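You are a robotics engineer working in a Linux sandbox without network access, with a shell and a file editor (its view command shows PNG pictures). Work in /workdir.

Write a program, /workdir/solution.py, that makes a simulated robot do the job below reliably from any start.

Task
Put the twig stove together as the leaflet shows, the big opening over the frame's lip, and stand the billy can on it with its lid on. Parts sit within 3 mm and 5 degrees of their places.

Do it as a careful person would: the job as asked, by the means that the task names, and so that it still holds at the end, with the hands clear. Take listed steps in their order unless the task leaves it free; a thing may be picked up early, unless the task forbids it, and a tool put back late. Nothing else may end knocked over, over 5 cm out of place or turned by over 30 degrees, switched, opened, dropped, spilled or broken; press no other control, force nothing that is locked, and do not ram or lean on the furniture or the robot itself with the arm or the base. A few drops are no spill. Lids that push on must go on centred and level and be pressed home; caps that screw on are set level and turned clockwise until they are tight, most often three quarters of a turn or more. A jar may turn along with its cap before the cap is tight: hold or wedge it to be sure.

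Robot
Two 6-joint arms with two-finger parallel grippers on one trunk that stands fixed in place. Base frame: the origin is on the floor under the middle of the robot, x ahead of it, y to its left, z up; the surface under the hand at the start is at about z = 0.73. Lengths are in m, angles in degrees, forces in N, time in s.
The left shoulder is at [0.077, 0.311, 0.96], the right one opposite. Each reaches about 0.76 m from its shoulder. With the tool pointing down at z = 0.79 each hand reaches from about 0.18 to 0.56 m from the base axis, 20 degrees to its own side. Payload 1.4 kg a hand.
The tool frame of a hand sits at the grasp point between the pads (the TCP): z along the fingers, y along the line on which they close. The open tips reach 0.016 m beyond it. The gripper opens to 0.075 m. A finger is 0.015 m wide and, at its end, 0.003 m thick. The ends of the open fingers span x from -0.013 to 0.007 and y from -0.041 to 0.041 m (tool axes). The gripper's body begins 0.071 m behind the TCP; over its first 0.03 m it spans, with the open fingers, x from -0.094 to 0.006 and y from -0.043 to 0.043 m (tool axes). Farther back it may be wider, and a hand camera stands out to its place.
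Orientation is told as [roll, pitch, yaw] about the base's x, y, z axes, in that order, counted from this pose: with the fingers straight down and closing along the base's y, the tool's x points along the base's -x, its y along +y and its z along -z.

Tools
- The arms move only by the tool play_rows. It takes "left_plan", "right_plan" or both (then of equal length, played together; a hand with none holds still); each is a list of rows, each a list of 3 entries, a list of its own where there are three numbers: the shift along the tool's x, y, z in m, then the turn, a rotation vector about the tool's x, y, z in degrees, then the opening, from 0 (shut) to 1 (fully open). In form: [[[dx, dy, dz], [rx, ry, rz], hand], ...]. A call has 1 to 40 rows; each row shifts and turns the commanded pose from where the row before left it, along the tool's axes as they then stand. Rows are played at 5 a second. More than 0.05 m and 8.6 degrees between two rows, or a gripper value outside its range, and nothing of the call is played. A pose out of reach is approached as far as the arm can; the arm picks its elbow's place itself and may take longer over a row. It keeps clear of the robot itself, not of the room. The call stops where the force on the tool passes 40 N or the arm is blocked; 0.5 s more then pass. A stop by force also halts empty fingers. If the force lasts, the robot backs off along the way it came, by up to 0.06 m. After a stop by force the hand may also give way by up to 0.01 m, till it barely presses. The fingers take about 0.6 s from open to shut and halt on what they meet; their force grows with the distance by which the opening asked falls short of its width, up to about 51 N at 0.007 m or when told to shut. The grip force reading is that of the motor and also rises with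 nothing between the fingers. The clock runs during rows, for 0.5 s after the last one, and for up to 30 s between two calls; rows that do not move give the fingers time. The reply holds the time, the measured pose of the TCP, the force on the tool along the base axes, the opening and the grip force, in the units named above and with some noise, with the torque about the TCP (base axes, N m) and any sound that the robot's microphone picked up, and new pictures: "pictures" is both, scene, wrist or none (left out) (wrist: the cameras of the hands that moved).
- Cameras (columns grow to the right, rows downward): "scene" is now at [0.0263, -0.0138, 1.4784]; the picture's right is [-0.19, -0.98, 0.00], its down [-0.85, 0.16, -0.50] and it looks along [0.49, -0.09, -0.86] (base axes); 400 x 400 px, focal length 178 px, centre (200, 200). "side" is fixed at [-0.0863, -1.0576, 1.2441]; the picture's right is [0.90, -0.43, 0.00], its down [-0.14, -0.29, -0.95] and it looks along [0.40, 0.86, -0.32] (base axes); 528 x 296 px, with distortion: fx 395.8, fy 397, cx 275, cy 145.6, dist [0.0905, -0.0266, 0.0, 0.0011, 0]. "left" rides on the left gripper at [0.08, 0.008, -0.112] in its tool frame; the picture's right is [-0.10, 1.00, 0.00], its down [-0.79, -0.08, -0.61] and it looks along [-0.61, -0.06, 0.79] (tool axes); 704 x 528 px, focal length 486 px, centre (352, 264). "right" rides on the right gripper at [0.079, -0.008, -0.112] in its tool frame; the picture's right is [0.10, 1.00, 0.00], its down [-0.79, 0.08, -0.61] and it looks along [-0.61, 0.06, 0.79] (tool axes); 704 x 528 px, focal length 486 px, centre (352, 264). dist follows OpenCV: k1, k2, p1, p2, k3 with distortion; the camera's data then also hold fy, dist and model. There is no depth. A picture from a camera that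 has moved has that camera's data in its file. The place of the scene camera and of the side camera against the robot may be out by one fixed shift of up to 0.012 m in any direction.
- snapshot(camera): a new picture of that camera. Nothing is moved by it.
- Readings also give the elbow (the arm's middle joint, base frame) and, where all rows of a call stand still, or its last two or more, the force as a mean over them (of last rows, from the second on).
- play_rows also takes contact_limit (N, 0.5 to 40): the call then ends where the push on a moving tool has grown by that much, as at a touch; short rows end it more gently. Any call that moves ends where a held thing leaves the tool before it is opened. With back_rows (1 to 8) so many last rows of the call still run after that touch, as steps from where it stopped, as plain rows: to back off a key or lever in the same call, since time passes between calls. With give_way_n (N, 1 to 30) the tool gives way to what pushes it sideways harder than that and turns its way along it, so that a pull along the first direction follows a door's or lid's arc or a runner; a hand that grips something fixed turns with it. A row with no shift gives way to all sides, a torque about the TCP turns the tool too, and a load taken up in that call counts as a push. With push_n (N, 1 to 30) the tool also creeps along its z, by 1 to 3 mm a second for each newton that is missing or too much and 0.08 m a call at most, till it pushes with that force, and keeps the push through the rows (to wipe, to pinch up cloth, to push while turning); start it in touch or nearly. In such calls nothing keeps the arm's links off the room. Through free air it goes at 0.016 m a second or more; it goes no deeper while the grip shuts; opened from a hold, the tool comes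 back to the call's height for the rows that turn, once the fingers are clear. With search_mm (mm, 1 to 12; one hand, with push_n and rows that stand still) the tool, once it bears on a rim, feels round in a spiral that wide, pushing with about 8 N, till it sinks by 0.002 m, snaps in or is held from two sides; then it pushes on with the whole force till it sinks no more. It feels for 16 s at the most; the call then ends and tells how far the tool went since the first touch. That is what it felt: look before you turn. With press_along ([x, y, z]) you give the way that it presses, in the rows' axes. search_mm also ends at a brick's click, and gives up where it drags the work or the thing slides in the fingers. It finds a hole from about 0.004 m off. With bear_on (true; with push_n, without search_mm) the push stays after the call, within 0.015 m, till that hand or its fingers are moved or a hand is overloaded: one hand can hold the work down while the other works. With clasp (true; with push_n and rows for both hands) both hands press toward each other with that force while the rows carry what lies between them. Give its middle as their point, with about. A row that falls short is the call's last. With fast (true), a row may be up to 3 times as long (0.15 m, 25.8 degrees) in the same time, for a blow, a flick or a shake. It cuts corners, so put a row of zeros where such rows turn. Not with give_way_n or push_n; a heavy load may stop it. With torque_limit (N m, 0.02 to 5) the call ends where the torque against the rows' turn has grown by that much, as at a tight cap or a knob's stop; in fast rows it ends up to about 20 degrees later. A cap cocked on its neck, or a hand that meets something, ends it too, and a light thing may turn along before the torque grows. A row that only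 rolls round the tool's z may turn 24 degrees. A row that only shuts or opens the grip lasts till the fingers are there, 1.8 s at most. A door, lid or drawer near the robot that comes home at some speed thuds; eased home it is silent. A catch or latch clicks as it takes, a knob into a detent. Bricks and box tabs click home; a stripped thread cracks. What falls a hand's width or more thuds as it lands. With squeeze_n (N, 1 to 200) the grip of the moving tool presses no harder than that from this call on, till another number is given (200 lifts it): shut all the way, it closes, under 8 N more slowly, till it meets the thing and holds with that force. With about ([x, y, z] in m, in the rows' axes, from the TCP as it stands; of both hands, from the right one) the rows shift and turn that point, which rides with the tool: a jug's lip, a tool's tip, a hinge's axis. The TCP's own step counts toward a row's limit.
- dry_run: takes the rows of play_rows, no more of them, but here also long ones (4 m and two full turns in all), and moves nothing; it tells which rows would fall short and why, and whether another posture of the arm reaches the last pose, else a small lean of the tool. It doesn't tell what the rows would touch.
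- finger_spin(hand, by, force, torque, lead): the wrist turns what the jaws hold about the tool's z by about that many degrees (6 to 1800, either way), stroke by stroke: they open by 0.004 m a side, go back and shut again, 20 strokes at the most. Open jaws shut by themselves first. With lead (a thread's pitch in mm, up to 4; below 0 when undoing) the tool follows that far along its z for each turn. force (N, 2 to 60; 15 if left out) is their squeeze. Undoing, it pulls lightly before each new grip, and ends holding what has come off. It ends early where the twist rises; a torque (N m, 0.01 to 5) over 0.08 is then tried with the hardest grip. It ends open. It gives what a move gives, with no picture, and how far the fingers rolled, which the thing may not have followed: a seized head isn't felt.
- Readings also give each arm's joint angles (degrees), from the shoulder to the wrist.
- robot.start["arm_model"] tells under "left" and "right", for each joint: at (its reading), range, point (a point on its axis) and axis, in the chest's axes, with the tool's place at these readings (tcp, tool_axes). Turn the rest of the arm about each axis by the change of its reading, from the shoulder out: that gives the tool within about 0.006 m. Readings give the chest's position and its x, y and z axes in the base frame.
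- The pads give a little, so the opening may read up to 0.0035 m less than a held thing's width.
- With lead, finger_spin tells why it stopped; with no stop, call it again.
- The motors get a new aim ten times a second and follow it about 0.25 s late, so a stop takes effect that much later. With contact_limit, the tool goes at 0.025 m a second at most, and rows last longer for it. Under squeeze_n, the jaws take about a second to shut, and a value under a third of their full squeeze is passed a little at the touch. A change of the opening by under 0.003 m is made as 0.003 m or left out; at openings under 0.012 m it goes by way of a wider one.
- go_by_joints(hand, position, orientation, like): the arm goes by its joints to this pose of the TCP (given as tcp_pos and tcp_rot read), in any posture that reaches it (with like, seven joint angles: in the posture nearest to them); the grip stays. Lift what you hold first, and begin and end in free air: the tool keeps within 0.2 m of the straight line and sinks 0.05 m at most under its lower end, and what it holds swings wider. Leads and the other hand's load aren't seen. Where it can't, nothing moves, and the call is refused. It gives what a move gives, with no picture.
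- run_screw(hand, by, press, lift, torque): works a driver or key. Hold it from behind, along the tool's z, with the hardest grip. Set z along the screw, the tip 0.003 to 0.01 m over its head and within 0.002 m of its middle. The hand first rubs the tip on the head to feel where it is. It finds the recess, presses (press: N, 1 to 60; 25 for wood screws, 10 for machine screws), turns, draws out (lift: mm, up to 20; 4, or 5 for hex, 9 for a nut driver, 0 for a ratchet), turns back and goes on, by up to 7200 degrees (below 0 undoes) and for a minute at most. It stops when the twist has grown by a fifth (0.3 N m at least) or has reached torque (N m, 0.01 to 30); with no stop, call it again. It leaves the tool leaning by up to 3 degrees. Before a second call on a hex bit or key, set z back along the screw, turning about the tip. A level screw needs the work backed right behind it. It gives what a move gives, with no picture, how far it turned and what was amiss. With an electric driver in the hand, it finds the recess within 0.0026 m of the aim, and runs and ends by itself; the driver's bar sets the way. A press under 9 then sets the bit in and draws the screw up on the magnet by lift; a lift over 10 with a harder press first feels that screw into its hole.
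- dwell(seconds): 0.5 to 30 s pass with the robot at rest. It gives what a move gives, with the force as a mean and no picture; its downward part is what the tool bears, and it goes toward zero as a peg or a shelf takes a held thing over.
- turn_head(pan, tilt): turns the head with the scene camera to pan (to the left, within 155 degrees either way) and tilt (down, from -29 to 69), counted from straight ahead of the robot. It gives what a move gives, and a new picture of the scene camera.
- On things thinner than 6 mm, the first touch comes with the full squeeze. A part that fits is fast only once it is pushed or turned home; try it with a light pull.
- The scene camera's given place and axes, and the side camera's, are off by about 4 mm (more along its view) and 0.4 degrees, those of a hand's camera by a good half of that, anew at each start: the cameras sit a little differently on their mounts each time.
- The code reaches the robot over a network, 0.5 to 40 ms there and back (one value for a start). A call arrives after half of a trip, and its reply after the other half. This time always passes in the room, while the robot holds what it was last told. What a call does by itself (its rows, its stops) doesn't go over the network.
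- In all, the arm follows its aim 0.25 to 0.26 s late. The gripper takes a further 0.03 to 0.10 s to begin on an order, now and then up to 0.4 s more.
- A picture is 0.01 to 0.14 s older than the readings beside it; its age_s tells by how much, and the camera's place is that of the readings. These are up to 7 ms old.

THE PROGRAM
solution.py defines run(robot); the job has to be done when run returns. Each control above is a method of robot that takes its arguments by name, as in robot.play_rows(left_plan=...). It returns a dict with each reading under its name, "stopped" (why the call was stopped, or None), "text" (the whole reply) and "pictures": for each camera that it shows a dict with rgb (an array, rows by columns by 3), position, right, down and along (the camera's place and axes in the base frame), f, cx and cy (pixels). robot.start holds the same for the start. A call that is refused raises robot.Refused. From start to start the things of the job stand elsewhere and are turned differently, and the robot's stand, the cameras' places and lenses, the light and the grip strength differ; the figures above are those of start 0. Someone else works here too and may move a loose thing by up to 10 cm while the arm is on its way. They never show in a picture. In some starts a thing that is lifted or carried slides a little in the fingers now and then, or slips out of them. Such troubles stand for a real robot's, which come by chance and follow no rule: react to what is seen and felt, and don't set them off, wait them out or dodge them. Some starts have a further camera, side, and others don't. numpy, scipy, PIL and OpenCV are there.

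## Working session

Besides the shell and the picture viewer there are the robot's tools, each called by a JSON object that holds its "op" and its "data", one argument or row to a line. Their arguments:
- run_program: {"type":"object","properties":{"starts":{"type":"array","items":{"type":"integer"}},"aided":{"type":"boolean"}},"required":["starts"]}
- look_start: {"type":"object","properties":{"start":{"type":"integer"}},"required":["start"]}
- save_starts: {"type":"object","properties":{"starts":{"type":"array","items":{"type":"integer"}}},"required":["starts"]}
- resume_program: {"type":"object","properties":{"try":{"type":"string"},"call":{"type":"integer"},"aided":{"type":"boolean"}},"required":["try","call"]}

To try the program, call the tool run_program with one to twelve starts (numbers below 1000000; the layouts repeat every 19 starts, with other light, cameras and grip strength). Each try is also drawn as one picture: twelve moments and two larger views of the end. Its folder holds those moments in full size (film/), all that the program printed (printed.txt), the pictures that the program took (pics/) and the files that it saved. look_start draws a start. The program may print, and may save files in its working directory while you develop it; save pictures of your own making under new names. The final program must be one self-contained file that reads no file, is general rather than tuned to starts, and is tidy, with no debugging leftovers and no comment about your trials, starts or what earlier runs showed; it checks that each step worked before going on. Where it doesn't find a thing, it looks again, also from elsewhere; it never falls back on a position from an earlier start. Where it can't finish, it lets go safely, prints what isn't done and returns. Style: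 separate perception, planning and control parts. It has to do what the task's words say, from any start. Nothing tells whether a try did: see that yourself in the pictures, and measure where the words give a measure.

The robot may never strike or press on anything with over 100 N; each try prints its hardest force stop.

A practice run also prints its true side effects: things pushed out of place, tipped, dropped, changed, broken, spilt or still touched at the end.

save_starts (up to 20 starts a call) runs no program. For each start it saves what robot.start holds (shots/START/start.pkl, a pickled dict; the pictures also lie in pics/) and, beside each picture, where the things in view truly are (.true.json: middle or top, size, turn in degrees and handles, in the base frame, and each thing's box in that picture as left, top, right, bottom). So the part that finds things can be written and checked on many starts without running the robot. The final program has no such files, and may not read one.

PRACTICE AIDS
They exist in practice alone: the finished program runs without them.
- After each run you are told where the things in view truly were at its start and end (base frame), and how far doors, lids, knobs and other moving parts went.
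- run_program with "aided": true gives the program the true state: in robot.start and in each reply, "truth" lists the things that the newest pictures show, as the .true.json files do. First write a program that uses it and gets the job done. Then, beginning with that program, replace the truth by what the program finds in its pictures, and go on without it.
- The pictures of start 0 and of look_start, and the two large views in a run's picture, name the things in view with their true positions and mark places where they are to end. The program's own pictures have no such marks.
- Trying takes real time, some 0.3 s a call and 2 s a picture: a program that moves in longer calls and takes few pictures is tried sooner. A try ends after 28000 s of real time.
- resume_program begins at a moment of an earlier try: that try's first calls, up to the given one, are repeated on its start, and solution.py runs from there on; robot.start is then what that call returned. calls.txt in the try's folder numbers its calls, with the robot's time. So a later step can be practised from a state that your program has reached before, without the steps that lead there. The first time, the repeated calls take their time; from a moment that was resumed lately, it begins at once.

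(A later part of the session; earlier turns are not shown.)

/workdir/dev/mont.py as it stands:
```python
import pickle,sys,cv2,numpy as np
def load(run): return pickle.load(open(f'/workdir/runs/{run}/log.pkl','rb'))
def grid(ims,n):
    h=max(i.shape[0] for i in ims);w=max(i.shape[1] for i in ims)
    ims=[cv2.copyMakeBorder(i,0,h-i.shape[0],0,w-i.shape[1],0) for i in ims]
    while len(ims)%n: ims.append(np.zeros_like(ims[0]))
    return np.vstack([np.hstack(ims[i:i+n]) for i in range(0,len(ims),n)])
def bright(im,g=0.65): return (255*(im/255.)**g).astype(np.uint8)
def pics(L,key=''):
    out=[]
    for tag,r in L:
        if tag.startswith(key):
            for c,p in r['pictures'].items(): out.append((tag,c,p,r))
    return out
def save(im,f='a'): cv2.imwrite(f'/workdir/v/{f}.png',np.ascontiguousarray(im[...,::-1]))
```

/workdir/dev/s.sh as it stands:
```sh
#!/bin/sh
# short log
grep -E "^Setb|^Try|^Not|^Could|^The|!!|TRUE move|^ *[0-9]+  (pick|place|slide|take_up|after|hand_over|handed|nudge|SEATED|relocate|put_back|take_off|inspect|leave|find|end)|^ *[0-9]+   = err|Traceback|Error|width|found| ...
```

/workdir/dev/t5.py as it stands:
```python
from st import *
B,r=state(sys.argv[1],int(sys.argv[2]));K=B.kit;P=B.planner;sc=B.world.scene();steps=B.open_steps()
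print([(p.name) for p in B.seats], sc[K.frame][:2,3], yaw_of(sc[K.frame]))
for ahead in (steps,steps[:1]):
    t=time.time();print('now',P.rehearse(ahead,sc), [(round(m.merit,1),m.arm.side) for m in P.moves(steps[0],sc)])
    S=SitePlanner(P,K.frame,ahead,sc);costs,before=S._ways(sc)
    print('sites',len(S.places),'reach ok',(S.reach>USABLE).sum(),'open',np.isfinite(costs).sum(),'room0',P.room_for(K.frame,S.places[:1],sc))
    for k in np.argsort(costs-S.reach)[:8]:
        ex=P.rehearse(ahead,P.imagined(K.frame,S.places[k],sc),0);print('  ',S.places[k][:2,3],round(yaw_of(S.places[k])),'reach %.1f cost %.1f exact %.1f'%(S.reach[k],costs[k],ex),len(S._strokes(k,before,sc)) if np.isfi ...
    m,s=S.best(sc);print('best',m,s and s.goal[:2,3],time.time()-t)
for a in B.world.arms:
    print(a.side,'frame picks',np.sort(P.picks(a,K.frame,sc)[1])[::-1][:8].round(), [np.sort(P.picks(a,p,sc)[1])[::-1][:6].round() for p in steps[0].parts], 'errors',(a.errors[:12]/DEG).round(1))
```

```bash
cd /workdir; cat src/08_*; cat dev/hook.py; cat dev/dry.py
```

```text
# ======================================================================================================
# Control
# ======================================================================================================

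BRISK, STEADY, GENTLE = 36 * MM, 22 * MM, 7 * MM         # way per row
FRICTION = np.array([0.12, 0.68, 0.45, 0.42, 0.18, 0.12]) * DEG      # by which a turning joint trails its command
TRIM_GAINS = np.array([0.8, 0.8, 0.45, 0.45, 0.8, 0.8])              # lower for the joints that stick and slip
SLIGHT_TURN, SCATTER, MOST_BIAS = 0.15 * DEG, 1.5 * DEG, 4 * DEG
ROWS_PER_CALL = 40
MISS_WEIGHTS = np.array([1, 1, 0.4, 0.03, 0.03, 0.05])
HEADROOM = 20 * MM


def reading(reply, side):
    rotation = Rotation.from_euler('xyz', reply[side + '_tcp_rot'], degrees=True).as_matrix()
    return pose(rotation, reply[side + '_tcp_pos']) @ TOOL_DOWN


def miss(actual, wanted):
    """How far something is off its pose, with most weight on where it is sideways."""
    turned = motion_between(wanted, actual)[3:]
    return np.linalg.norm(np.r_[actual[:3, 3] - wanted[:3, 3], wanted[:3, :3] @ turned] * MISS_WEIGHTS)


def directions(start, path):
    """The way, from -1 to 1, in which each joint is turning at each posture of a path."""
    ways, behind = [], start
    for posture in path:
        behind = np.clip(behind, posture - SLIGHT_TURN, posture + SLIGHT_TURN)
        ways.append((posture - behind) / SLIGHT_TURN)
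    return np.array(ways)


class Drive:
    """Moves one arm. Its soft joints come to rest short of their command, so it aims that much beyond."""

    def __init__(self, robot, world, arm):
        self.robot, self.world, self.arm = robot, world, arm
        self.command = forward(arm.side, arm.read).tool
        self.aim, self.bias = arm.joints, np.zeros(6)    # the last posture asked for, and each joint's steady lag
        self.width = FULL_OPENING

    @property
    def dropped(self):
        """The part that the hand should hold, if its fingers have shut on nothing."""
        return self.world.held(self.arm) if self.width < THINNEST else None

    def _play(self, rows):
        side = self.arm.side
        for first in range(0, len(rows), ROWS_PER_CALL):
            plan = [[row[:3].tolist(), (row[3:] / DEG).tolist(), float(self.arm.opening)]
                    for row in rows[first:first + ROWS_PER_CALL]]
            try:
                reply = self.robot.play_rows(**{side + '_plan': plan})
            except self.robot.Refused as refusal:
                self.command = forward(side, self.arm.read).tool
                raise Failure(f'a move of the {side} arm was refused ({refusal})') from refusal
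            for arm in self.world.arms:
                self.world.take_reading(arm, reading(reply, arm.side))
            self.width = reply[side + '_grip_width']
            if reply['stopped']:
                self.command = reading(reply, side)
                raise Failure(f'the {side} arm was stopped ({reply["stopped"]})')
            if self.dropped:
                raise Failure(f'the {self.dropped.name} has slipped out')

    def _trim(self, wanted):
        """Learns from how far the joints are off a posture. Too large a bias is moved into the command."""
        side, short = self.arm.side, wanted - self.arm.joints
        self.bias = self.bias + short - (1 - TRIM_GAINS) * np.clip(short, -SCATTER, SCATTER)
        if abs(self.bias).max() > MOST_BIAS:
            self.command, self.bias = forward(side, backward(side, self.command)[0] - self.bias).tool, np.zeros(6)

    def follow(self, path, pace, touching=False):
        """Goes through these postures (true joint angles) and comes to rest."""
        arm, rows, path = self.arm, [], np.array(path)
        commands = path - arm.error_at(path) + self.bias + FRICTION * directions(arm.joints, path)
        for target in forward(arm.side, np.clip(commands, JOINT_LOW, JOINT_HIGH)).tool:
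            motion = motion_between(self.command, target)
            count = int(max(np.linalg.norm(motion[:3]) / (1.3 * pace), np.linalg.norm(motion[3:]) / (8 * DEG))) + 1
            for place in line(self.command, target, count):
                rows.append(motion_between(self.command, place))
                self.command = place
        self.aim = path[-1]
        self._play(rows + [np.zeros(6)])
        if not touching:
            self._trim(self.aim)

    def travel(self, corners):
        """Goes along a route, with a short rest at each corner so as not to cut it."""
        path, last, pace = [], self.arm.joints, STEADY if self.world.held(self.arm) else BRISK
        for corner in corners:
            path += [*joint_line(self.arm.side, last, corner, pace), corner]
            last = corner
        self.follow(path, pace)

    def _postures(self, places, body):
        joints, slack = self.arm.solve(places @ inverse(body.pose) @ self.arm.tool.pose)
        if slack[-1] < -3:
            raise Failure(f'the {self.arm.side} arm does not reach that far')
        return joints

    def glide(self, goal, body, touching=False):
        """Takes the tool, or a body that goes with it, straight to goal."""
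        places = line(body.pose, goal, int(gap(body.pose, goal) / GENTLE) + 1)
        self.follow(self._postures(places, body), GENTLE, touching)

    def rise(self, height):
        self.glide(raised(self.arm.tool.pose, height), self.arm.tool)

    def relax(self):
        """Stops pushing, if something holds the arm off its aim."""
        if gap(forward(self.arm.side, self.aim).tool, self.arm.pose) > 4 * MM:
            self.follow([self.arm.joints], GENTLE, touching=True)

    def retreat(self, height):
        """Takes the tool up by height: straight, or as much back along its fingers as the reach demands."""
        tool = self.arm.tool.pose
        back = tool @ shift(z=height / min(tool[2, 2], -0.5))
        goals = line(raised(tool, height), back, 3)
        goals = np.vstack([[raised(tool, height)], goals])
        self.glide(goals[np.argmax(np.minimum(self.arm.solve(goals)[1], 1))], self.arm.tool)

    def settle(self, goal, body, tolerance, tries=6):
        """Brings a body that goes with the tool to goal, going by the readings; tells how far off it stays."""
        stuck = 0
        for _ in range(tries):
            before = miss(body.pose, goal)
            if before < tolerance or stuck == 2:
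                break
            self.glide(goal, body)
            stuck = stuck + 1 if miss(body.pose, goal) > max(0.9 * before, 5 * MM) else 0
        return miss(body.pose, goal)

    def sink(self, seat, body, low, stride, push):
        """Lowers a body over a seat till it is low, or lags by push behind its aim; tells its height.

        It may touch things on the way, so it is trimmed only sideways.
        """
        aim = height = body.pose[2, 3] - seat[2, 3]
        for _ in range(20):
            if height < low or height - aim > push:
                break
            aim -= min(stride, height - low + 1.3 * MM)
            self.glide(raised(seat, aim), body, touching=True)
            height = body.pose[2, 3] - seat[2, 3]
            self._trim(self._postures(raised(seat, height)[None], body)[0])
        return height

    def drag(self, goal, body):
        """Slides a body over the bench to goal, aiming beyond it by as much as it stays behind."""
        aim = goal
        for _ in range(3):
            self.glide(aim, body, touching=True)
            behind = motion_between(body.pose, goal) * (1, 1, 0, 0, 0, 1)
            if not 2.5 * MM < gap(twist(behind), np.eye(4)) < 30 * MM:
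                break
            aim = aim @ twist(0.8 * behind)

    def set_fingers(self, opening):
        self.arm.opening = opening
        self._play([np.zeros(6)] * 4)

    def arrive(self, goal):
        """Takes the tool straight to goal; tells whether it got there without meeting anything."""
        tool = self.arm.tool
        self.glide(goal, tool, touching=True)
        return gap(tool.pose, goal) < 9 * MM and self.settle(goal, tool, 1.5 * MM) < 4 * MM

    def shut(self, widths):
        """Shuts the fingers; tells whether they halt between these two widths."""
        self.set_fingers(0.0)
        return widths[0] < self.width < widths[1]

    def back_out(self, opening):
        """Eases off, opens the fingers and draws them back along their length."""
        self.relax()
        self.set_fingers(opening)
        self.glide(backed_off(self.arm.tool.pose, 35 * MM), self.arm.tool)

    def picture(self):
        return self.robot.snapshot(camera=self.arm.side)['pictures'][self.arm.side]


class Pilot:
    """Takes the arms about the bench, clear of the things and of each other."""

    def __init__(self, robot, world, random):
        self.world, self.random, self.patch = world, random, None
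        self.drives = {arm: Drive(robot, world, arm) for arm in world.arms}

    def space(self, arm, opening=None, other_postures=()):
        return live_space(self.world, self.patch, arm, opening, other_postures)

    def withdraw(self, arm):
        """Lifts a hand till neither it nor its load is in or against anything, straight up if it reaches."""
        space, tool = self.space(arm), arm.tool.pose
        space.other_arm = None
        if space.clearance(arm.joints[None])[0] >= 4 * MM:
            return
        up, back, inward = np.array([0, 0, 1]), -tool[:3, 2], SHOULDER[arm.side] - tool[:3, 3]
        inward /= np.linalg.norm(inward)
        for way in (up, (up + back) / 2, back, (2 * up + inward) / 3, (up + inward) / 2, (up + 3 * inward) / 4):
            goals = np.array([shift(*way * length) @ tool for length in np.arange(5, 140, 5) * MM])
            joints, slack = arm.solve(goals)
            way_out = (space.clearance(joints) > 8 * MM) & (slack > -3)
            if way_out.any():
                return self.drives[arm].glide(goals[way_out.argmax()], arm.tool)
        raise Failure(f'the {arm.side} hand cannot get clear')

    def make_way(self, arm, postures):
        """Parks the other arm if it is near any of these postures of an arm."""
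        space = self.space(arm)
        space.solids = []
        beside_other = space.clearance(postures)
        space.other_arm = None
        if (beside_other < np.minimum(space.clearance(postures), 40 * MM)).any():
            self.park(self.world.other(arm))

    def try_route(self, arm, goal, opening):
        """Takes an arm to a posture if there is a clear route past the other one; tells if so."""
        self.withdraw(arm)
        route = plan_route(self.space(arm, max(arm.opening, opening)), goal, self.random)
        if route is not None:
            arm.opening = opening
            self.drives[arm].travel(route)
        return route is not None

    def park(self, arm):
        if abs(arm.joints - PARKED[arm.side]).max() > 6 * DEG and not self.try_route(arm, PARKED[arm.side], arm.opening):
            raise Failure(f'there is no clear way back for the {arm.side} arm')

    def travel(self, arm, goal, opening):
        """Takes an arm to a posture by a clear route; the other one makes way if it has to."""
        self.make_way(arm, goal[None])
        if not self.try_route(arm, goal, opening):
            self.park(self.world.other(arm))
            if not self.try_route(arm, goal, opening):
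                raise Failure(f'there is no clear way for the {arm.side} arm')

    def hover(self, arm, tool, height, opening):
        """Takes the tool to a height over a pose, or a little more, and tells the postures of the way down."""
        heights = (height + HEADROOM, height + HEADROOM / 2, height, height / 2, 0)
        joints, slack = arm.solve(np.array([raised(tool, height) for height in heights]))
        self.make_way(arm, joints)
        self.travel(arm, joints[0 if slack[0] > 3 else 1 if slack[1] > 3 else 2], opening)
        return joints[2:]


# ---- development hook (not part of the final program) ----
import pickle, time, traceback
np.set_printoptions(suppress=True, precision=1, linewidth=200)
LOG = []; T0 = time.time(); DEPTH = [0]; TRUTH = [None]; MOVES = []; NPIC = [0]
TRACE = open('trace.txt', 'w'); _print = print
def say(*a): _print('%4.0f' % (time.time() - T0), ' ' * DEPTH[0], *a, file=TRACE, flush=True)
def print(*a): _print(*a); _print(*a, file=TRACE, flush=True)
def tilt_of(a): return np.arccos(np.clip(a[2, 2], -1, 1)) / DEG
def show(x):
    if isinstance(x, Thing): return x.name
    if isinstance(x, Arm): return x.side
    if isinstance(x, Stroke): return f'{x.thing.name} by {x.arm.side}/{x.handle.name} m{x.merit:.0f} d{(x.goal - x.thing.pose)[:2, 3] / MM} r{yaw_of(inverse(x.thing.pose) @ x.goal):.0f}'
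    if isinstance(x, float): return '%.1f' % (x * 1000)
    if isinstance(x, np.ndarray) and x.shape == (4, 4): return 'tilt%.0f' % (180 - tilt_of(x)) if x[2, 2] < 0 else 'at%s' % (x[:3, 3] / MM).round()
    return ''
def traced(cls, name, after=None):
    f = getattr(cls, name)
    def g(self, *a, **k):
        say(name, *[show(x) for x in a]); DEPTH[0] += 1
        try:
            r = f(self, *a, **k)
            if after: after(self, r, *a)
            return r
        finally: DEPTH[0] -= 1
    setattr(cls, name, g)
def true_err(part, base, seat):
    names = {'frame': 'stove frame', 'grate': 'fire grate', 'lid': 'billy lid'}; off = {'frame': (0, -18, 50), 'billy can': (20.5, 0, 34), 'grate': (0, 0, 18.8), 'lid': (0, 0, 15), 'pot bar': (0, 0, 9)}
    def tp(t):
        c = [x for x in TRUTH[0] or [] if x['name'] == names.get(t.name, t.name)]
        if not c: return None
        x = min(c, key=lambda x: np.linalg.norm(x['centre'] - apply(t.pose, np.array(off.get(t.name, (0, 0, 50))) * MM)))
        return shift(*x['centre']) @ turn('z', x['yaw']) @ shift(*(-MM * np.array(off.get(t.name, (0, 0, 50))))), x['tilt']
    p, b = tp(part), tp(base)
    if p is None or b is None: return ''
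    l = inverse(b[0] @ seat) @ p[0]; return f'TRUE {l[:3, 3] / MM} yaw {(yaw_of(l) + 90) % 180 - 90:.0f} tilt {p[1]}'
def err(self, r, arm, part, base, seat, *a):
    e = seat_error(part, base, seat); say('= err', e[:3] / MM, e[3:] / DEG, true_err(part, base, seat), [x['tilt'] for x in TRUTH[0] or [] if x['name'] == 'pot bar'] if part.shape.rounds else '')
traced(Scout, 'find'); traced(Pilot, 'hover'); traced(Scout, 'relocate'); traced(Builder, 'put_back'); traced(Builder, 'take_off'); traced(Builder, 'leave')
traced(Builder, 'inspect', lambda s, r: [err(s, r, None, p, s.kit.step_of(p).base, q) for p, q in list(s.seats.items())])
_b = World.bed
def b(self, part, base, seat, play):
    r = _b(self, part, base, seat, play); say('bed', r, seat_error(part, base, seat)[:3] / MM); return r
World.bed = b
_sf = Drive.set_fingers
def sf(self, o):
    _sf(self, o)
    if not o: say('width %.1f' % (self.width / MM))
Drive.set_fingers = sf
for n in ('pick', 'slide', 'grasp'): traced(Fitter, n)
traced(Fitter, 'place', lambda s, r, arm, part, step, seat: err(s, r, arm, part, step.base, seat))
traced(Fitter, 'align'); traced(Fitter, 'seat')
_hs = Fitter.height_seen
def hs(self, part, base, seat):
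    r = _hs(self, part, base, seat); err(self, r, None, part, base, seat); return r
Fitter.height_seen = hs
_si = Sighting.__init__
def si(self, world, arm, picture):
    _si(self, world, arm, picture); NPIC[0] += 1
    self.rec = dict(n=NPIC[0], side=arm.side, openings=[a.opening for a in world.arms], pic={**picture, 'rgb': cv2.imencode('.jpg', picture['rgb'], [1, 93])[1]}, opening=arm.opening, mount=arm.mount, fits=[], truth=TRUTH[0], t=time.time() - T0); LOG.append(self.rec); keep(self)
def keep(self):
    w = self.world
    self.rec.update(cam=self.arm.camera.pose, poses=[(t.name, t.pose, t.root.lost) for t in w.things], joints=[a.joints for a in w.arms], errors=[a.errors for a in w.arms], tools=[a.tool.pose for a in w.arms])
Sighting.__init__ = si
_m = Photo.match; LAST = []
def m(self, members, guesses, cov, blocked):
    r = _m(self, members, guesses, cov, blocked); LAST.append(r); return r
Photo.match = m
def spied(name):
    f = getattr(Sighting, name)
    def g(self, x):
        LAST.clear(); t = x[0] if isinstance(x, list) else x; was = self._in_camera(t); r = f(self, x); keep(self)
        if LAST:
            d = motion_between(was, self._in_camera(t))
            self.rec['fits'].append(f"{t.name.split()[-1]}{'*' if isinstance(x, list) and len(x) > 1 else ''}:" + '/'.join('%.2f' % q.share for q in LAST) + f"n{LAST[0].count}" + (f' d{np.linalg.norm(d[:3]) / MM:.1f},{np.linalg.norm(d[3:]) / DEG:.1f}' if name != 'mark_turn' and r > 0 else f' ({r and round(float(r), 1)})'))
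            if name != 'follow': say('#%d' % self.rec['n'], self.arm.side[0], name, self.rec['fits'][-1])
        return r
    setattr(Sighting, name, g)
for n in ('follow', 'search', 'mark_turn'): spied(n)
_c = Sighting.check
def c(self, focus):
    r = _c(self, focus); say('#%d' % self.rec['n'], self.arm.side[0], ' | '.join(self.rec['fits'])); return r
Sighting.check = c
_s = Drive.settle
def s(self, goal, body, tol, tries=6):
    n = len(MOVES); r = _s(self, goal, body, tol, tries)
    if len(MOVES) > n: say('settle', len(MOVES) - n, 'moves -> %.1f' % (r / MM))
    return r
Drive.settle = s
_d = Drive.sink
def d(self, seat, body, low, stride, push):
    out = []; g = self.glide
    def gl(goal, b, touching=False): g(goal, b, touching); out.append('%.1f,%.1f,%.1f/%.1f' % (*((inverse(seat) @ b.pose)[:3, 3] / MM), (b.pose[2, 3] - goal[2, 3]) / MM))
    self.glide = gl; was = (inverse(seat) @ body.pose)[:3, 3] / MM
    try: return _d(self, seat, body, low, stride, push)
    finally: del self.glide; say('sink from', was, 'to %.0f:' % (low / MM), *out)
Drive.sink = d
_t = Drive._trim
def t_(self, wanted):
    _t(self, wanted)
    if not self.bias.any(): say('!! rebase', (wanted - self.arm.joints) / DEG)
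Drive._trim = t_
_dr = Drive.drag
def dr(self, goal, body):
    _dr(self, goal, body); m = motion_between(goal, body.pose); say('dragged', m[:3] / MM, m[3:] / DEG)
Drive.drag = dr
_f = Drive.follow
def f(self, path, pace, touching=False):
    b = dict(side=self.arm.side, q0=self.arm.read, c0=backward(self.arm.side, self.command)[0], aim=path[-1] - self.arm.error_at(path[-1]), n=len(path), touching=touching, lag=self.bias, held=bool(self.world.held(self.arm)))
    _f(self, path, pace, touching); MOVES.append(dict(b, q1=self.arm.read, c1=backward(self.arm.side, self.command)[0], pic=NPIC[0], reply=REPLY[0]))
Drive.follow = f
REPLY = [None]
class Spy:
    def __init__(self, robot): self.r = robot; self.start = robot.start; self.Refused = robot.Refused
    def __getattr__(self, n):
        def g(**k):
            r = getattr(self.r, n)(**k)
            if r.get('truth'):
                old = {x['name']: x['centre'] for x in TRUTH[0] or []}; TRUTH[0] = r['truth']
                for x in r['truth']:
                    if x['name'] in ('stove frame', 'plate holder', 'bar rest') and x['name'] in old and np.linalg.norm(np.subtract(old[x['name']], x['centre'])) > .0025: say('TRUE move of', x['name'], np.subtract(x['centre'], old[x['name']]) / MM, x['yaw'])
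            if n == 'play_rows': REPLY[0] = {a: b for a, b in r.items() if a not in ('pictures', 'truth', 'text')}
            if n == 'turn_head': LOG.append(dict(head=r['pictures']['scene']))
            if r.get('stopped'): say('TEXT', r['text'][:600].replace('\n', ' / '))
            if r.get('stopped') or 'sound' in r.get('text', '') or 'heard' in r.get('text', ''): say('!!', r.get('stopped'), [l for l in r['text'].split('\n') if 'sound' in l or 'heard' in l])
            return r
        return g
_run = run
def run(robot):
    try: _run(Spy(robot))
    except StopIteration: pass
    except Exception: print(traceback.format_exc()[-900:])
    finally: say('end'); pickle.dump((LOG, MOVES), open('log.pkl', 'wb'))

_adv = Builder.advance
def adv(self):
    try: _adv(self)
    finally: pickle.dump((LOG, MOVES), open('log.pkl', 'wb'))
Builder.advance = adv
traced(Scout, 'find_fallen', lambda s, r, part, *a: say('found', show(part.pose @ part.shape.middle), 'slope %.0f' % (np.arccos(abs(part.pose[2, 1])) / DEG), show(part.parent), true_sheets(part)))
def true_sheets(part): return [(x['centre'], x['tilt']) for x in TRUTH[0] or [] if x['name'] == part.name]
_tu = Fitter.take_up
def tu(self, part, r):
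    say('take_up', part.name, r.arm.side, 'm%.0f' % r.merit, 'grip', r.grip[:3, 3] / MM, r.grip[:3, 2], 'tool z', (part.pose @ r.grip)[:3, 2], 'open %.0f' % (r.options.opening * 75)); DEPTH[0] += 1
    try: _tu(self, part, r)
    finally: DEPTH[0] -= 1; say('after take_up: width %.1f' % (self.drives[r.arm].width / MM), true_sheets(part))
Fitter.take_up = tu
traced(Fitter, 'hand_over', lambda s, r, arm, part, h: say('handed', h.grip[:3, 3] / MM, h.grip[:3, 2]))
_lk = FallenSheet.likeliest
def lk(self, *a):
    r = _lk(self, *a); say('likeliest %.0f' % r[0]); return r
FallenSheet.likeliest = lk
_ar = Drive.arrive
def ar(self, goal):
    r = _ar(self, goal); say('arrive', r, motion_between(goal, self.arm.tool.pose)[:3] / MM); return r
Drive.arrive = ar
"""dry.py SEED LAYOUT... : the builder's decisions with a teleporting fitter; SEED>0 moves one thing by 5-10 cm at a random time; LAYOUT>=19: mixed layout"""
from fake import *
class R: start=pickle.load(open('/workdir/shots/0/start.pkl','rb'))
class Tele:
    def __init__(s,B): s.W=B.world;s.o=[];s.B=B
    def pick(s,arm,part,grip): part.parent,part.local=arm.tool,inverse(grip);s.o.append(f'{part.name[0]}{arm.side[0].upper()}{tilt(grip):.0f}')
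    def place(s,arm,part,step,seat):
        m=merits(arm,(step.base.pose@seat@inverse(part.local))[None],[0,step.fitting.depth+HOVER])[0];s.o[-1]+='/%.0f'%m;part.parent,part.local=step.base,seat
    def set_down(s,arm,part,place): part.parent,part.local=None,place;s.o.append('down')
    def slide(s,k): s.o.append('[%s %s d%.0f r%.0f%s]'%(k.thing.name,k.arm.side[0],np.linalg.norm((k.goal-k.thing.pose)[:2,3])/MM,yaw_of(inverse(k.thing.pose)@k.goal),''));k.thing.local=k.goal@shift(*rng.normal(size=2)*2.5*MM)@turn('z',rng.normal()*2)
ALL=[layout(k) for k in range(19)]
def mixed(s):
    r=np.random.default_rng(s);mid=lambda o:np.mean([p[:3,3] for p in o.values()],0)*(1,1,0)
    while True:
        c=mid(ALL[r.integers(19)]);o={}
        for k in ALL[0]:
            l=ALL[r.integers(19)];o[k]=shift(*(c-mid(l)))@l[k]@turn('z',r.normal()*5)
        P={k:apply(p,np.vstack([sh.skeleton@at[:3,:3].T+at[:3,3] for sh,at in ([(SH[k],I4)]+[(BAR,q) for q in REST_SLOTS]*(k=='rest'))]))[:,:2] for k,p in o.items()}
        if all(cdist(P[a],P[b]).min()>.025 and np.linalg.norm((o[a]-o[b])[:2,3])>.1 for a,b in itertools.combinations(o,2)) and max(p[0,3] for p in o.values())<.67 and o['rack'][0,3]<.57: return o
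def setup(s):
    o=ALL[s] if s<19 else mixed(s);B=Builder(R);K=B.kit
    for k,t in dict(frame=K.frame,can=K.can,lid=K.lid,rack=K.rack,rest=K.rest,grate=K.grate).items(): t.local=t.home=o[k];t.lost=False
    for a in B.world.arms: B.world.take_reading(a,forward(a.side,PARKED[a.side]).tool)
    B.pilot.patch=Patch([apply(t.pose,t.shape.skeleton)[:,:2] for t in K.things[:6]],min(t['centre'][1] for t in kin.things(s)['flower head'])-.04 if s<19 else 0)
    B.planner=BenchPlanner(B.world,B.pilot.patch);B.fitter=Tele(B);return B
def disturb(B):
    K=B.kit;t=[K.frame,K.can,K.lid,K.grate,K.frame][rng.integers(5)]
    for _ in range(200*t.on_bench):
        a=rng.uniform(0,7);p=shift(*rng.uniform(.05,.1)*np.array([np.cos(a),np.sin(a)]))@t.pose
        if B.planner.room_for(t,p[None],B.world.scene())[0]>8*MM: B.fitter.o.append(f'<{t.name} to {p[:2,3].round(2)}>');t.local=p;break
if __name__=='__main__':
  seed=int(sys.argv[1])
  for s in map(int,sys.argv[2:]):
    rng=np.random.default_rng(seed*100+s);t0=time.time();B=setup(s);F=B.fitter;when=rng.integers(3) if seed else -1
    try:
        for n in range(40):
            if n==when: disturb(B)
            if not B.open_steps(): F.o.append('DONE at %s'%(B.kit.frame.pose[:2,3]/MM).round());break
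            B.work_on(B.open_steps())
    except Failure as f: F.o.append('FAIL '+str(f))
    print(s,*F.o,'%.0fs'%(time.time()-t0),flush=True)
```

```bash
cd /workdir/dev; cat t3.py; export OMP_NUM_THREADS=1; (python3 dry.py 0 15 15 9 > /tmp/a.txt &) ; ./s.sh 033_start91 130 | head -60; sleep 100; cat /tmp/a.txt
```

```text
from dry import *
import mont
ims=[]
for s in map(int,sys.argv[1:]):
    B=setup(s);K=B.kit;sc=B.world.scene()
    im=np.full((500,700,3),255,np.uint8);px=lambda p:(int(350-p[1]*1000*.9),int(500-(p[0]-.25)*1000*.9))
    rim=B.pilot.patch.rim
    for i in range(0,400,2):
        for j in range(0,600,2):
            if abs(rim[i,j])<.002: cv2.circle(im,px(MAP_CORNER+MAP_CELL*np.array([i,j])),1,(0,150,0),-1)
    for t,p in sc.items():
        for q in apply(p,t.shape.points): cv2.circle(im,px(q),0,(0,0,0))
    P=SitePlanner(B.planner,K.frame,K.steps,sc);costs,_=P._ways(sc)
    for k in np.argsort(P.reach):
        if P.reach[k]>USABLE: cv2.circle(im,px(P.places[k][:2,3]),3,(int(255-15*P.reach[k]),int(15*P.reach[k]),0) if np.isfinite(costs[k]) else (200,200,255),-1 if np.isfinite(costs[k]) else 1)
    for x in (.3,.4,.5,.6,.7): cv2.putText(im,str(x),px((x,.38)),0,.5,(0,0,0))
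    ims.append(im)
mont.save(mont.grid(ims,2))
   6  find frame 
  36  find lid 
  43  find billy can 
  69  find plate holder 
 127  find bar rest 
 147  find grate 
 354  slide bar rest by right/pot bar m12 d[-23.2  13.1] r-18
 399    width 1.4
 403   TRUE move of bar rest [-19.   9.   0.] -115.0
 405   TRUE move of bar rest [-5.  1.  0.] -116.0
 413  relocate bar rest 
 496  slide frame by right/frame m13 d[-98.   0.] r36
 521    width 13.9
 529   TRUE move of stove frame [-80.  -7.   0.] -39.0
 533   TRUE move of stove frame [-9. -2.  0.] -36.0
 538  relocate frame 
 566  pick right grate tilt36
 583    width 6.7
 588  place right grate  at[ 0.  0. 12.]
 684   = err [ 0.8 -0.4  0.3] [-0.1 -0.   0.1] TRUE [ 0.7 -0.   0.2] yaw 0 tilt 0 
 810  pick left vent plate tilt43
 852    width 2.2
1100  place left vent plate  at[ 0. 52. 12.]
1254   = err [ 0.2 -0.2 -0.3] [-0.1 -0.  -0.1] TRUE [ 1.1 -0.   0. ] yaw 0 tilt 0 
1363  pick right vent plate tilt56
1402    width 2.2
1511  place right vent plate  at[52. -0. 12.]
1656   = err [ 0.2 -0.   0.4] [-0.1 -0.1 -0. ] TRUE [0.6 0.9 0. ] yaw 0 tilt 0 
Setback: no arm can take the vent plate to its place.
Setback: no arm can take the vent plate to its place.
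Setback: no arm can take the vent plate to its place.
Setback: no arm can take the vent plate to its place.
Setback: no arm can take the vent plate to its place.
Setback: no arm can take the vent plate to its place.
Setback: no arm can take the vent plate to its place.
Setback: no arm can take the vent plate to its place.
Setback: no arm can take the vent plate to its place.
Setback: no arm can take the vent plate to its place.
Setback: no arm can take the vent plate to its place.
Setback: no arm can take the vent plate to its place.
Setback: no arm can take the vent plate to its place.
Setback: no arm can take the vent plate to its place.
Setback: no arm can take the vent plate to its place.
Setback: no arm can take the vent plate to its place.
Setback: no arm can take the vent plate to its place.
Setback: no arm can take the vent plate to its place.
Setback: no arm can take the vent plate to its place.
Setback: no arm can take the vent plate to its place.
Setback: no arm can take the vent plate to its place.
Setback: no arm can take the vent plate to its place.
Setback: no arm can take the vent plate to its place.
Setback: no arm can take the vent plate to its place.
Setback: no arm can take the vent plate to its place.
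Setback: no arm can take the vent plate to its place.
Setback: no arm can take the vent plate to its place.
Setback: no arm can take the vent plate to its place.
Setback: no arm can take the vent plate to its place.
Setback: no arm can take the vent plate to its place.
Setback: no arm can take the vent plate to its place.
Setback: no arm can take the vent plate to its place.
```

```bash
cd /workdir/dev; export OMP_NUM_THREADS=1; cat /tmp/a.txt; python3 t3.py 15 9 2>&1 | tail -3; python3 t5.py 033_start91 45; cat /tmp/a.txt; cat /workdir/src/02*
```

```text
['grate', 'vent plate', 'vent plate'] [ 0.5592 -0.0242] -36.80344537589198
now -20.71984434670673 [(np.float64(-32.9), 'left')]
sites 11584 reach ok 2169 open 0 room0 [0.0116]
   [ 0.5592 -0.0242] -37 reach -0.6 cost inf exact -20.7 None
   [ 0.4192 -0.2622] -169 reach -1.0 cost inf exact -67.4 None
   [ 0.4192 -0.2622] -157 reach -1.0 cost inf exact -56.2 None
   [ 0.4192 -0.2622] 95 reach -1.0 cost inf exact -100.0 None
   [ 0.4192 -0.2622] 107 reach -1.0 cost inf exact -100.0 None
   [ 0.4332 -0.2622] -169 reach -1.0 cost inf exact -73.2 None
   [ 0.4332 -0.2622] 95 reach -1.0 cost inf exact -100.0 None
   [ 0.4332 -0.2622] 107 reach -1.0 cost inf exact -100.0 None
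best -100 None 2.317410469055176
now -20.71984434670673 [(np.float64(-32.9), 'left')]
sites 11584 reach ok 2192 open 0 room0 [0.0116]
   [ 0.5592 -0.0242] -37 reach -0.6 cost inf exact -20.7 None
   [ 0.4192 -0.2622] -169 reach -1.0 cost inf exact -67.4 None
   [ 0.4192 -0.2622] -157 reach -1.0 cost inf exact -56.2 None
   [ 0.4192 -0.2622] 95 reach -1.0 cost inf exact -100.0 None
   [ 0.4192 -0.2622] 107 reach -1.0 cost inf exact -100.0 None
   [ 0.4332 -0.2622] -169 reach -1.0 cost inf exact -73.2 None
   [ 0.4332 -0.2622] 95 reach -1.0 cost inf exact -100.0 None
   [ 0.4332 -0.2622] 107 reach -1.0 cost inf exact -100.0 None
best -100 None 2.4487199783325195
left frame picks [14. 13. 12. 11. 10.  9.  4.  4.] [array([12., 12., 11., 11., 10.,  8.])] errors [-0.7 -0.8  0.6 -0.4  2.5  2.8  0.   0.9  0.4  4.6  1.3  0. ]
right frame picks [15. 15. 14. 14. 14. 13. 13. 13.] [array([], dtype=float64)] errors [ 0.6 -0.3 -0.1  0.7 -2.6 -2.   0.   0.8  0.3  4.5  5.6  0. ]

# ======================================================================================================
# The arms' kinematics and shape
# ======================================================================================================

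TOOL_DOWN = np.diag([-1.0, 1.0, -1.0, 1.0])
SHOULDER = {LEFT: np.array([0.06, 0.3, 0.96]), RIGHT: np.array([0.06, -0.3, 0.96])}
SHOULDER_LINK, UPPER_ARM, WRIST_LINK = 0.02, 0.264, 0.074
FOREARM, FOREARM_BEND = np.hypot(0.245, 0.06), np.arctan2(0.06, 0.245)
WRIST_TO_TCP = np.array([0.044, 0.0, 0.1663])
JOINT_LOW = np.array([-100, -40, 21, -88, -86, -118]) * DEG
JOINT_HIGH = np.array([100, 118, 165, 88, 86, 118]) * DEG
FULL_OPENING = 0.075
PAD_MIDDLE = 0.007                                   # ahead of the TCP

Chain = namedtuple('Chain', 'tool points axes')


def _rotations(axis, angles):
    i, j = (axis + 1) % 3, (axis + 2) % 3
    result = np.zeros(np.shape(angles) + (3, 3))
    result[..., axis, axis] = 1
    result[..., i, i] = result[..., j, j] = np.cos(angles)
    result[..., j, i], result[..., i, j] = np.sin(angles), -np.sin(angles)
    return result


def _turned(x, y, angle):
    cos, sin = np.cos(angle), np.sin(angle)
    return cos * x - sin * y, sin * x + cos * y


def _span(elbow):
    return np.sqrt(UPPER_ARM ** 2 + FOREARM ** 2 + 2 * UPPER_ARM * FOREARM * np.cos(elbow - FOREARM_BEND))


def forward(side, joints):
    """Tool pose, joint points and joint axes for one or many sets of six joint angles."""
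    swing, shoulder, elbow, pitch, bend, roll = np.moveaxis(joints, -1, 0)
    base = _rotations(2, swing)
    upper = base @ _rotations(1, shoulder)
    fore = base @ _rotations(1, shoulder + elbow - FOREARM_BEND)
    link = base @ _rotations(1, shoulder + elbow + pitch - np.pi)
    wrist = link @ _rotations(0, bend)
    points = [SHOULDER[side] + 0 * base[..., 0]]
    for step in (SHOULDER_LINK * base[..., 0], UPPER_ARM * upper[..., 2], FOREARM * fore[..., 2],
                 -WRIST_LINK * link[..., 2], 0):
        points.append(points[-1] + step)
    tool = np.zeros(np.shape(swing) + (4, 4))
    tool[..., :3, :3] = wrist @ _rotations(2, roll) @ TOOL_DOWN[:3, :3]
    tool[..., :3, 3], tool[..., 3, 3] = points[-1] + tool[..., :3, :3] @ WRIST_TO_TCP, 1
    axes = [base[..., 2], base[..., 1], base[..., 1], base[..., 1], link[..., 0], wrist[..., 2]]
    return Chain(tool, np.stack(points, -2), np.stack(axes, -2))


def backward(side, tool, offset=0.0):
    """Joint angles for one or many tool poses, and their slack (below 0: out of reach).

    The slack is the least of the degrees left to the limits of joints that read offset too low, and of
    the stretch left in the arm, counted in steps of 1.5 mm.
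    """
    wrist = tool[..., :3, 3] - tool[..., :3, :3] @ WRIST_TO_TCP - SHOULDER[side]
    swing = np.arctan2(wrist[..., 1], wrist[..., 0])
    (xx, xy), (zx, zy) = (_turned(tool[..., 0, k], tool[..., 1, k], -swing) for k in (0, 2))
    bend, lean = np.arcsin(np.clip(zy, -1, 1)), np.arctan2(-zx, -tool[..., 2, 2])
    xz, xx = _turned(tool[..., 2, 0], xx, -lean)
    roll = np.arctan2(-_turned(xy, xz, -bend)[0], -xx)
    out = np.hypot(wrist[..., 0], wrist[..., 1]) - SHOULDER_LINK + WRIST_LINK * np.sin(lean)
    up = wrist[..., 2] + WRIST_LINK * np.cos(lean)
    span = np.hypot(out, up)
    fold = np.arccos(np.clip((span ** 2 - UPPER_ARM ** 2 - FOREARM ** 2) / (2 * UPPER_ARM * FOREARM), -1, 1))
    shoulder = np.arctan2(out, up) - np.arctan2(FOREARM * np.sin(fold), UPPER_ARM + FOREARM * np.cos(fold))
    elbow = fold + FOREARM_BEND
    joints = np.stack([swing, shoulder, elbow, lean - shoulder - elbow + np.pi, bend, roll], -1)
    read = joints - offset
    slack = np.minimum(read - JOINT_LOW, JOINT_HIGH - read).min(-1) / DEG
    stretch = _span(JOINT_LOW[2]) - _span(read[..., 2]) - np.maximum(span - UPPER_ARM - FOREARM, 0)
    return joints, np.minimum(slack, stretch / (1.5 * MM))


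def jacobian(side, joints):
    """The tool's small motion, in base axes about the base's origin, for each joint's turn."""
    chain = forward(side, joints)
    return np.hstack([np.cross(chain.points, chain.axes), chain.axes]).T


def gravity_levers(side, joints):
    """The lever with which the arm's own weight turns each joint."""
    chain = forward(side, joints)
    hand = apply(chain.tool, np.array([[-0.04, 0.0, -0.12]]))
    forearm = chain.points[..., 2:4, :].mean(-2, keepdims=True)
    middles = hand + np.array([0, 0.4, 0.4, 0, 0, 0])[:, None] * (forearm - hand)
    return (np.cross(middles - chain.points, (0, 0, -1)) * chain.axes).sum(-1)


FINGER_BALLS = np.array([(0, 2, 12, 4), (-1, 3, 3, 6), (-3, 4, -8, 8), (-4, 5, -20, 10), (-3, 7, -35, 11),
                         (-20, 6, -33, 10), (-4, 9, -53, 13), (-28, 9, -51, 13), (-54, 8, -56, 12),
                         (-80, 8, -62, 12)]) * MM
HAND_BALLS = np.array([(x, y, -77, 19) for x in (-8, -44, -80) for y in (-30, 0, 30)]
                      + [(-44, 0, z, 35) for z in (-105, -135, -166, -190)]
                      + [(88, 0, -123, 31), (50, 0, -123, 14), (10, 0, -123, 14)]) * MM


def arm_balls(side, joints, opening, load=()):
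    """Centres and radii of balls that stand for an arm in one or many postures; load is in tool axes."""
    chain = forward(side, joints)
    finger = FINGER_BALLS + (0, opening * FULL_OPENING / 2, 0, 0)
    hand = np.vstack([finger, finger * (1, -1, 1, 1), HAND_BALLS, np.reshape(load, (-1, 4))])
    elbow, wrist, centre = (chain.points[..., k, :] for k in (2, 3, 4))
    links = [elbow + (wrist - elbow) * t for t in (0, 0.25, 0.5, 0.75, 1)]
    links.append(centre + 0.056 * chain.axes[..., 4, :])
    centres = np.concatenate([apply(chain.tool, hand[:, :3]), np.stack(links, -2)], -2)
    return centres, np.r_[hand[:, 3], 0.06, 0.05, 0.045, 0.045, 0.042, 0.04]
```

```bash
sleep 30; cat /tmp/a.txt; ps aux | grep dry | head -3
```

```text
15 [bar rest r d36 r0] [frame r d99 r60] [frame l d20 r0] gR36/16 [frame l d75 r48] vL36/6 vL36/16 vL43/16 fR43/16 pR43/16 pR43/16 [billy can r d40 r30] bR50/16 lL50/16 DONE at [572.  57.] 130s
agent    12324  0.0  0.0   4320  2652 ?        S    10:39   0:00 grep dry
```

View /workdir/v/a.png

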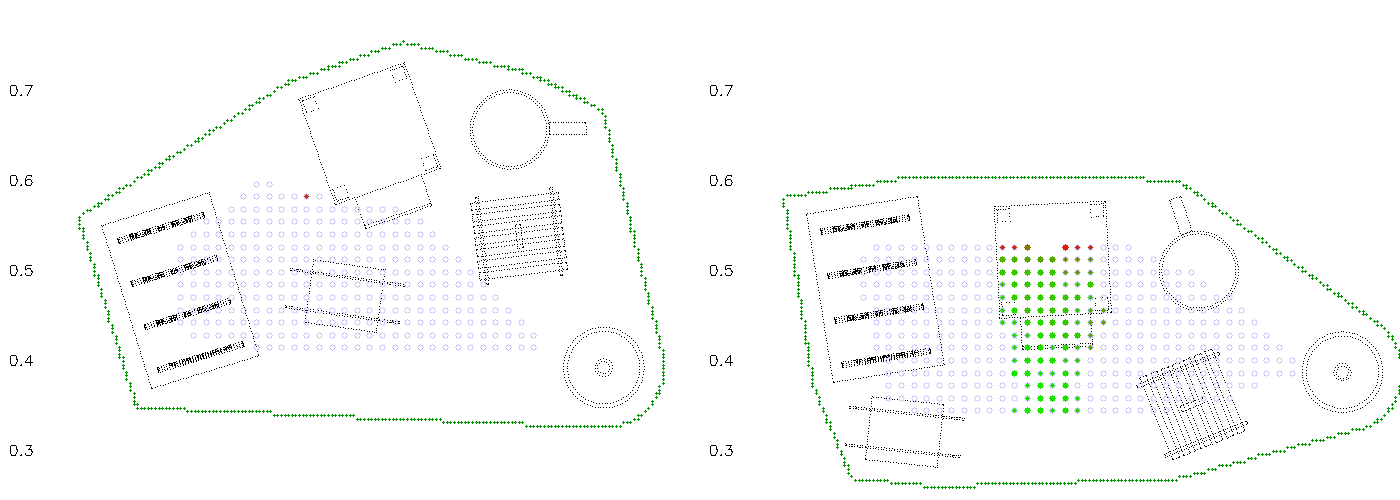

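```bash
cd /workdir/dev; cat /tmp/a.txt; ./s.sh 033_start62 130 | sed -n '/pot bar/,$p' | tail -75; cat t4.py
```

```text
15 [bar rest r d36 r0] [frame r d99 r60] [frame l d20 r0] gR36/16 [frame l d75 r48] vL36/6 vL36/16 vL43/16 fR43/16 pR43/16 pR43/16 [billy can r d40 r30] bR50/16 lL50/16 DONE at [572.  57.] 130s
1745  relocate billy can 
1769  slide billy can by right/billy can m16 d[0. 0.] r-30
1792    width 5.2
1798  relocate billy can 
1818  pick right billy can tilt50
1833    width 5.6
1838  place right billy can  at[  0.   0. 128.]
1885   = err [ 6.3  6.3 27.2] [-0.7 -0.1  7.9] TRUE [ 6.2  6.2 26. ] yaw 9 tilt 1 [0, 0]
Setback: the right arm does not reach that far.
1885  put_back right
1917  relocate billy can 
1931  slide billy can by right/billy can m16 d[0. 0.] r-30
1948    width 4.8
1954  relocate billy can 
1972  pick right billy can tilt50
1984    width 5.6
1988  place right billy can  at[  0.   0. 128.]
2030   = err [ 2.2  4.9 26.6] [-0.2 -0.2  3.2] TRUE [ 2.1  5.2 26. ] yaw 3 tilt 0 [0, 0]
Setback: the right arm does not reach that far.
2037  put_back right
2073  relocate billy can 
2085  slide billy can by right/billy can m16 d[0. 0.] r-30
2101    width 4.8
2108  relocate billy can 
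2127  pick right billy can tilt50
2139    width 5.6
2143  put_back right
2157  relocate billy can 
2169  slide billy can by right/billy can m16 d[0. 0.] r-30
2183    width 5.2
2191  relocate billy can 
2204  pick right billy can tilt50
2217    width 5.2
2221  place right billy can  at[  0.   0. 128.]
2256   = err [ 2.2  7.2 24.1] [1.7 0.2 4. ] TRUE [ 2.4  5.5 23. ] yaw 5 tilt 2 [0, 0]
Setback: the right arm does not reach that far.
2321  pick left billy can tilt20
2345    width 4.4
2349  place left billy can  at[  0.   0. 128.]
2406   = err [-1.1 -0.7  0.3] [-0.   0.2 -0.2] TRUE [-1.6 -0.4  0. ] yaw 1 tilt 0 [7, 0]
2406  inspect
2443   = err [-1.  -0.8  0.6] [-0.2 -0.   0.2] TRUE [-1.6 -0.4  0. ] yaw 1 tilt 0 [7, 0]
2443  pick right lid tilt36
2455    width 18.5
2458  place right lid  at[ 0.  0. 61.]
2517   = err [-0.3 -0.2 -0.4] [ 0.   0.3 -0. ] TRUE [ 0.4 -0.6  0. ] yaw -88 tilt 0 [7, 0]
2517  inspect
2551   = err [ 0.4 -0.6  0.1] [-0.   0.2  0. ] TRUE [-0.4 -0.6  0. ] yaw 32 tilt 0 [7, 0]
2551  take_off lid
2569     width 18.5
2573  put_back left
2596  relocate lid 
2600  take_off billy can
2611     width 4.4
2614  put_back left
2634  relocate billy can 
2644  pick left pot bar tilt36
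2655    width 1.5
2660  place left pot bar  at[  0. -24. 104.]
2710   = err [-0.7 -0.2  0.1] [0.5 0.1 0. ] TRUE [-0.5 -0.1  0. ] yaw 0 tilt 0 
2711  pick left billy can tilt20
2725    width 4.4
2728  place left billy can  at[  0.   0. 128.]
2782   = err [ 0.6 -1.1  0. ] [ 0.   0.1 -0. ] TRUE [ 0.4 -0.9  0. ] yaw 1 tilt 0 [0, 0]
2782  inspect
2804   = err [ 0.5 -1.1  0.2] [ 0.  -0.   0.3] TRUE [ 0.4 -0.9  0. ] yaw 1 tilt 0 [0, 0]
2805  pick left lid tilt28
2819    width 18.5
2822  place left lid  at[ 0.  0. 61.]
2867   = err [ 0.5  0.3 -0.7] [ 0.  0. -0.] TRUE [1.1 0.1 0. ] yaw -89 tilt 0 [3, 0]
2867  inspect
2887   = err [ 1.   0.4 -0.7] [-0.3  0.2  0. ] TRUE [ 0.6 -0.9  0. ] yaw 31 tilt 0 [3, 0]
2887  leave
The stove is built.
2893  end
from rb import *
import re,os
out={'frame':[[],[]],'can':[[],[]]}
for run in sorted(os.listdir('/workdir/runs')):
    if run[:3] not in('032','033','021','020') or not os.path.exists(f'/workdir/runs/{run}/log.pkl'): continue
    L,M=mont.load(run)
    for r in L:
        for f in r.get('fits',[]):
            m=re.match(r'(frame|can):([\d.]+)n(\d+) \((-?[\d.]+)\)',f)
            if not m or f'#{r["n"]} {r["side"][0]} mark_turn {f}' not in open(f'/workdir/runs/{run}/trace.txt').read(): continue
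            nm='frame' if m[1]=='frame' else 'billy can';p=[p for n,p,l in r['poses'] if n==nm][0]
            c=[x for x in r['truth'] or [] if x['name']==NAMES.get(nm,nm)]
            if not c: continue
            e=(yaw_of(p)-c[0]['yaw']+180)%360-180
            out[m[1]][int(abs(e)>8)].append((float(m[2]),int(m[3]),round(e,1)))
for k,(g,b) in out.items():
    print(k,'good',len(g),sorted(g)[:14],'yaw err',np.percentile(np.abs([x[2] for x in g]),[50,90,100]));print('   bad',sorted(b))
```

```bash
cd /workdir/dev; export OMP_NUM_THREADS=1; pkill -f dry.py; cat /tmp/a.txt; sed -i 's/round(e,1)))/round(e,1),run[-2:]+"#%d"%r["n"] if abs(e)>8 else ""))/' t4.py; python3 t4.py; grep -n -i "mark" ../src/03_*
```

```text
15 [bar rest r d36 r0] [frame r d99 r60] [frame l d20 r0] gR36/16 [frame l d75 r48] vL36/6 vL36/16 vL43/16 fR43/16 pR43/16 pR43/16 [billy can r d40 r30] bR50/16 lL50/16 DONE at [572.  57.] 130s
15 [bar rest r d36 r0] [frame r d99 r60] [frame l d20 r0] gR36/16 [frame l d75 r48] vL36/6 vL36/16 vL43/16 fR43/16 pR43/16 pR43/16 [billy can r d40 r30] bR50/16 lL50/16 DONE at [572.  57.] 113s
9 gL28/15 vL56/16 vL56/16 vL56/9 fL28/16 pL43/13 pL28/16 bR36/16 lR36/16 DONE at [517.  -3.] 3s
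frame good 91 [(0.53, 70, np.float64(-1.3), ''), (0.55, 57, np.float64(-0.7), ''), (0.55, 61, np.float64(0.3), ''), (0.58, 93, np.float64(0.1), ''), (0.59, 81, np.float64(-1.4), ''), (0.62, 61, np.float64(1.1), ''), (0.63, 65, np.float64(0.2), ''), (0.64, 62, np.float64(-0.2), ''), (0.64, 93, np.float64(0.3), ''), (0.65, 51, np.float64(2.4), ''), (0.65, 71, np.float64(0.6), ''), (0.65, 81, np.float64(0.4), ''), (0.66, 29, np.float64(-0.2), ''), (0.67, 64, np.float64(-0.4), '')] yaw err [0.7 2.3 3.7]
   bad []
can good 181 [(0.53, 64, np.float64(-3.0), ''), (0.55, 63, np.float64(0.3), ''), (0.56, 39, np.float64(0.6), ''), (0.56, 63, np.float64(-0.6), ''), (0.57, 59, np.float64(0.6), ''), (0.57, 61, np.float64(-0.7), ''), (0.58, 56, np.float64(0.7), ''), (0.58, 58, np.float64(-0.8), ''), (0.58, 60, np.float64(-0.2), ''), (0.59, 56, np.float64(1.9), ''), (0.59, 56, np.float64(2.0), ''), (0.59, 60, np.float64(0.4), ''), (0.59, 62, np.float64(1.2), ''), (0.59, 63, np.float64(0.4), '')] yaw err [1.  2.4 4.9]
   bad [(0.49, 54, np.float64(119.7), '67#85'), (0.51, 40, np.float64(76.3), '67#89'), (0.51, 54, np.float64(76.3), '67#90'), (0.68, 49, np.float64(-128.1), '62#105'), (0.7, 48, np.float64(54.4), '62#106'), (0.75, 57, np.float64(-103.4), '62#90')]
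6:Mark = namedtuple('Mark', 'shape turns rest')
13:        self.symmetry, self.sheet, self.mark = symmetry, sheet, None
49:    def marked_box(self, x, y, z, turns):
51:        self.mark = Mark(Shape(), turns, copy.copy(self))
52:        self.mark.shape.box(x, y, z)
128:    shape.marked_box((-39, 39), (-98, -95), (8, 19.5), turns=4)
173:    shape.marked_box((44, 84.8), (-6.5, 6.5), (46.5, 55.8), turns=24)
```

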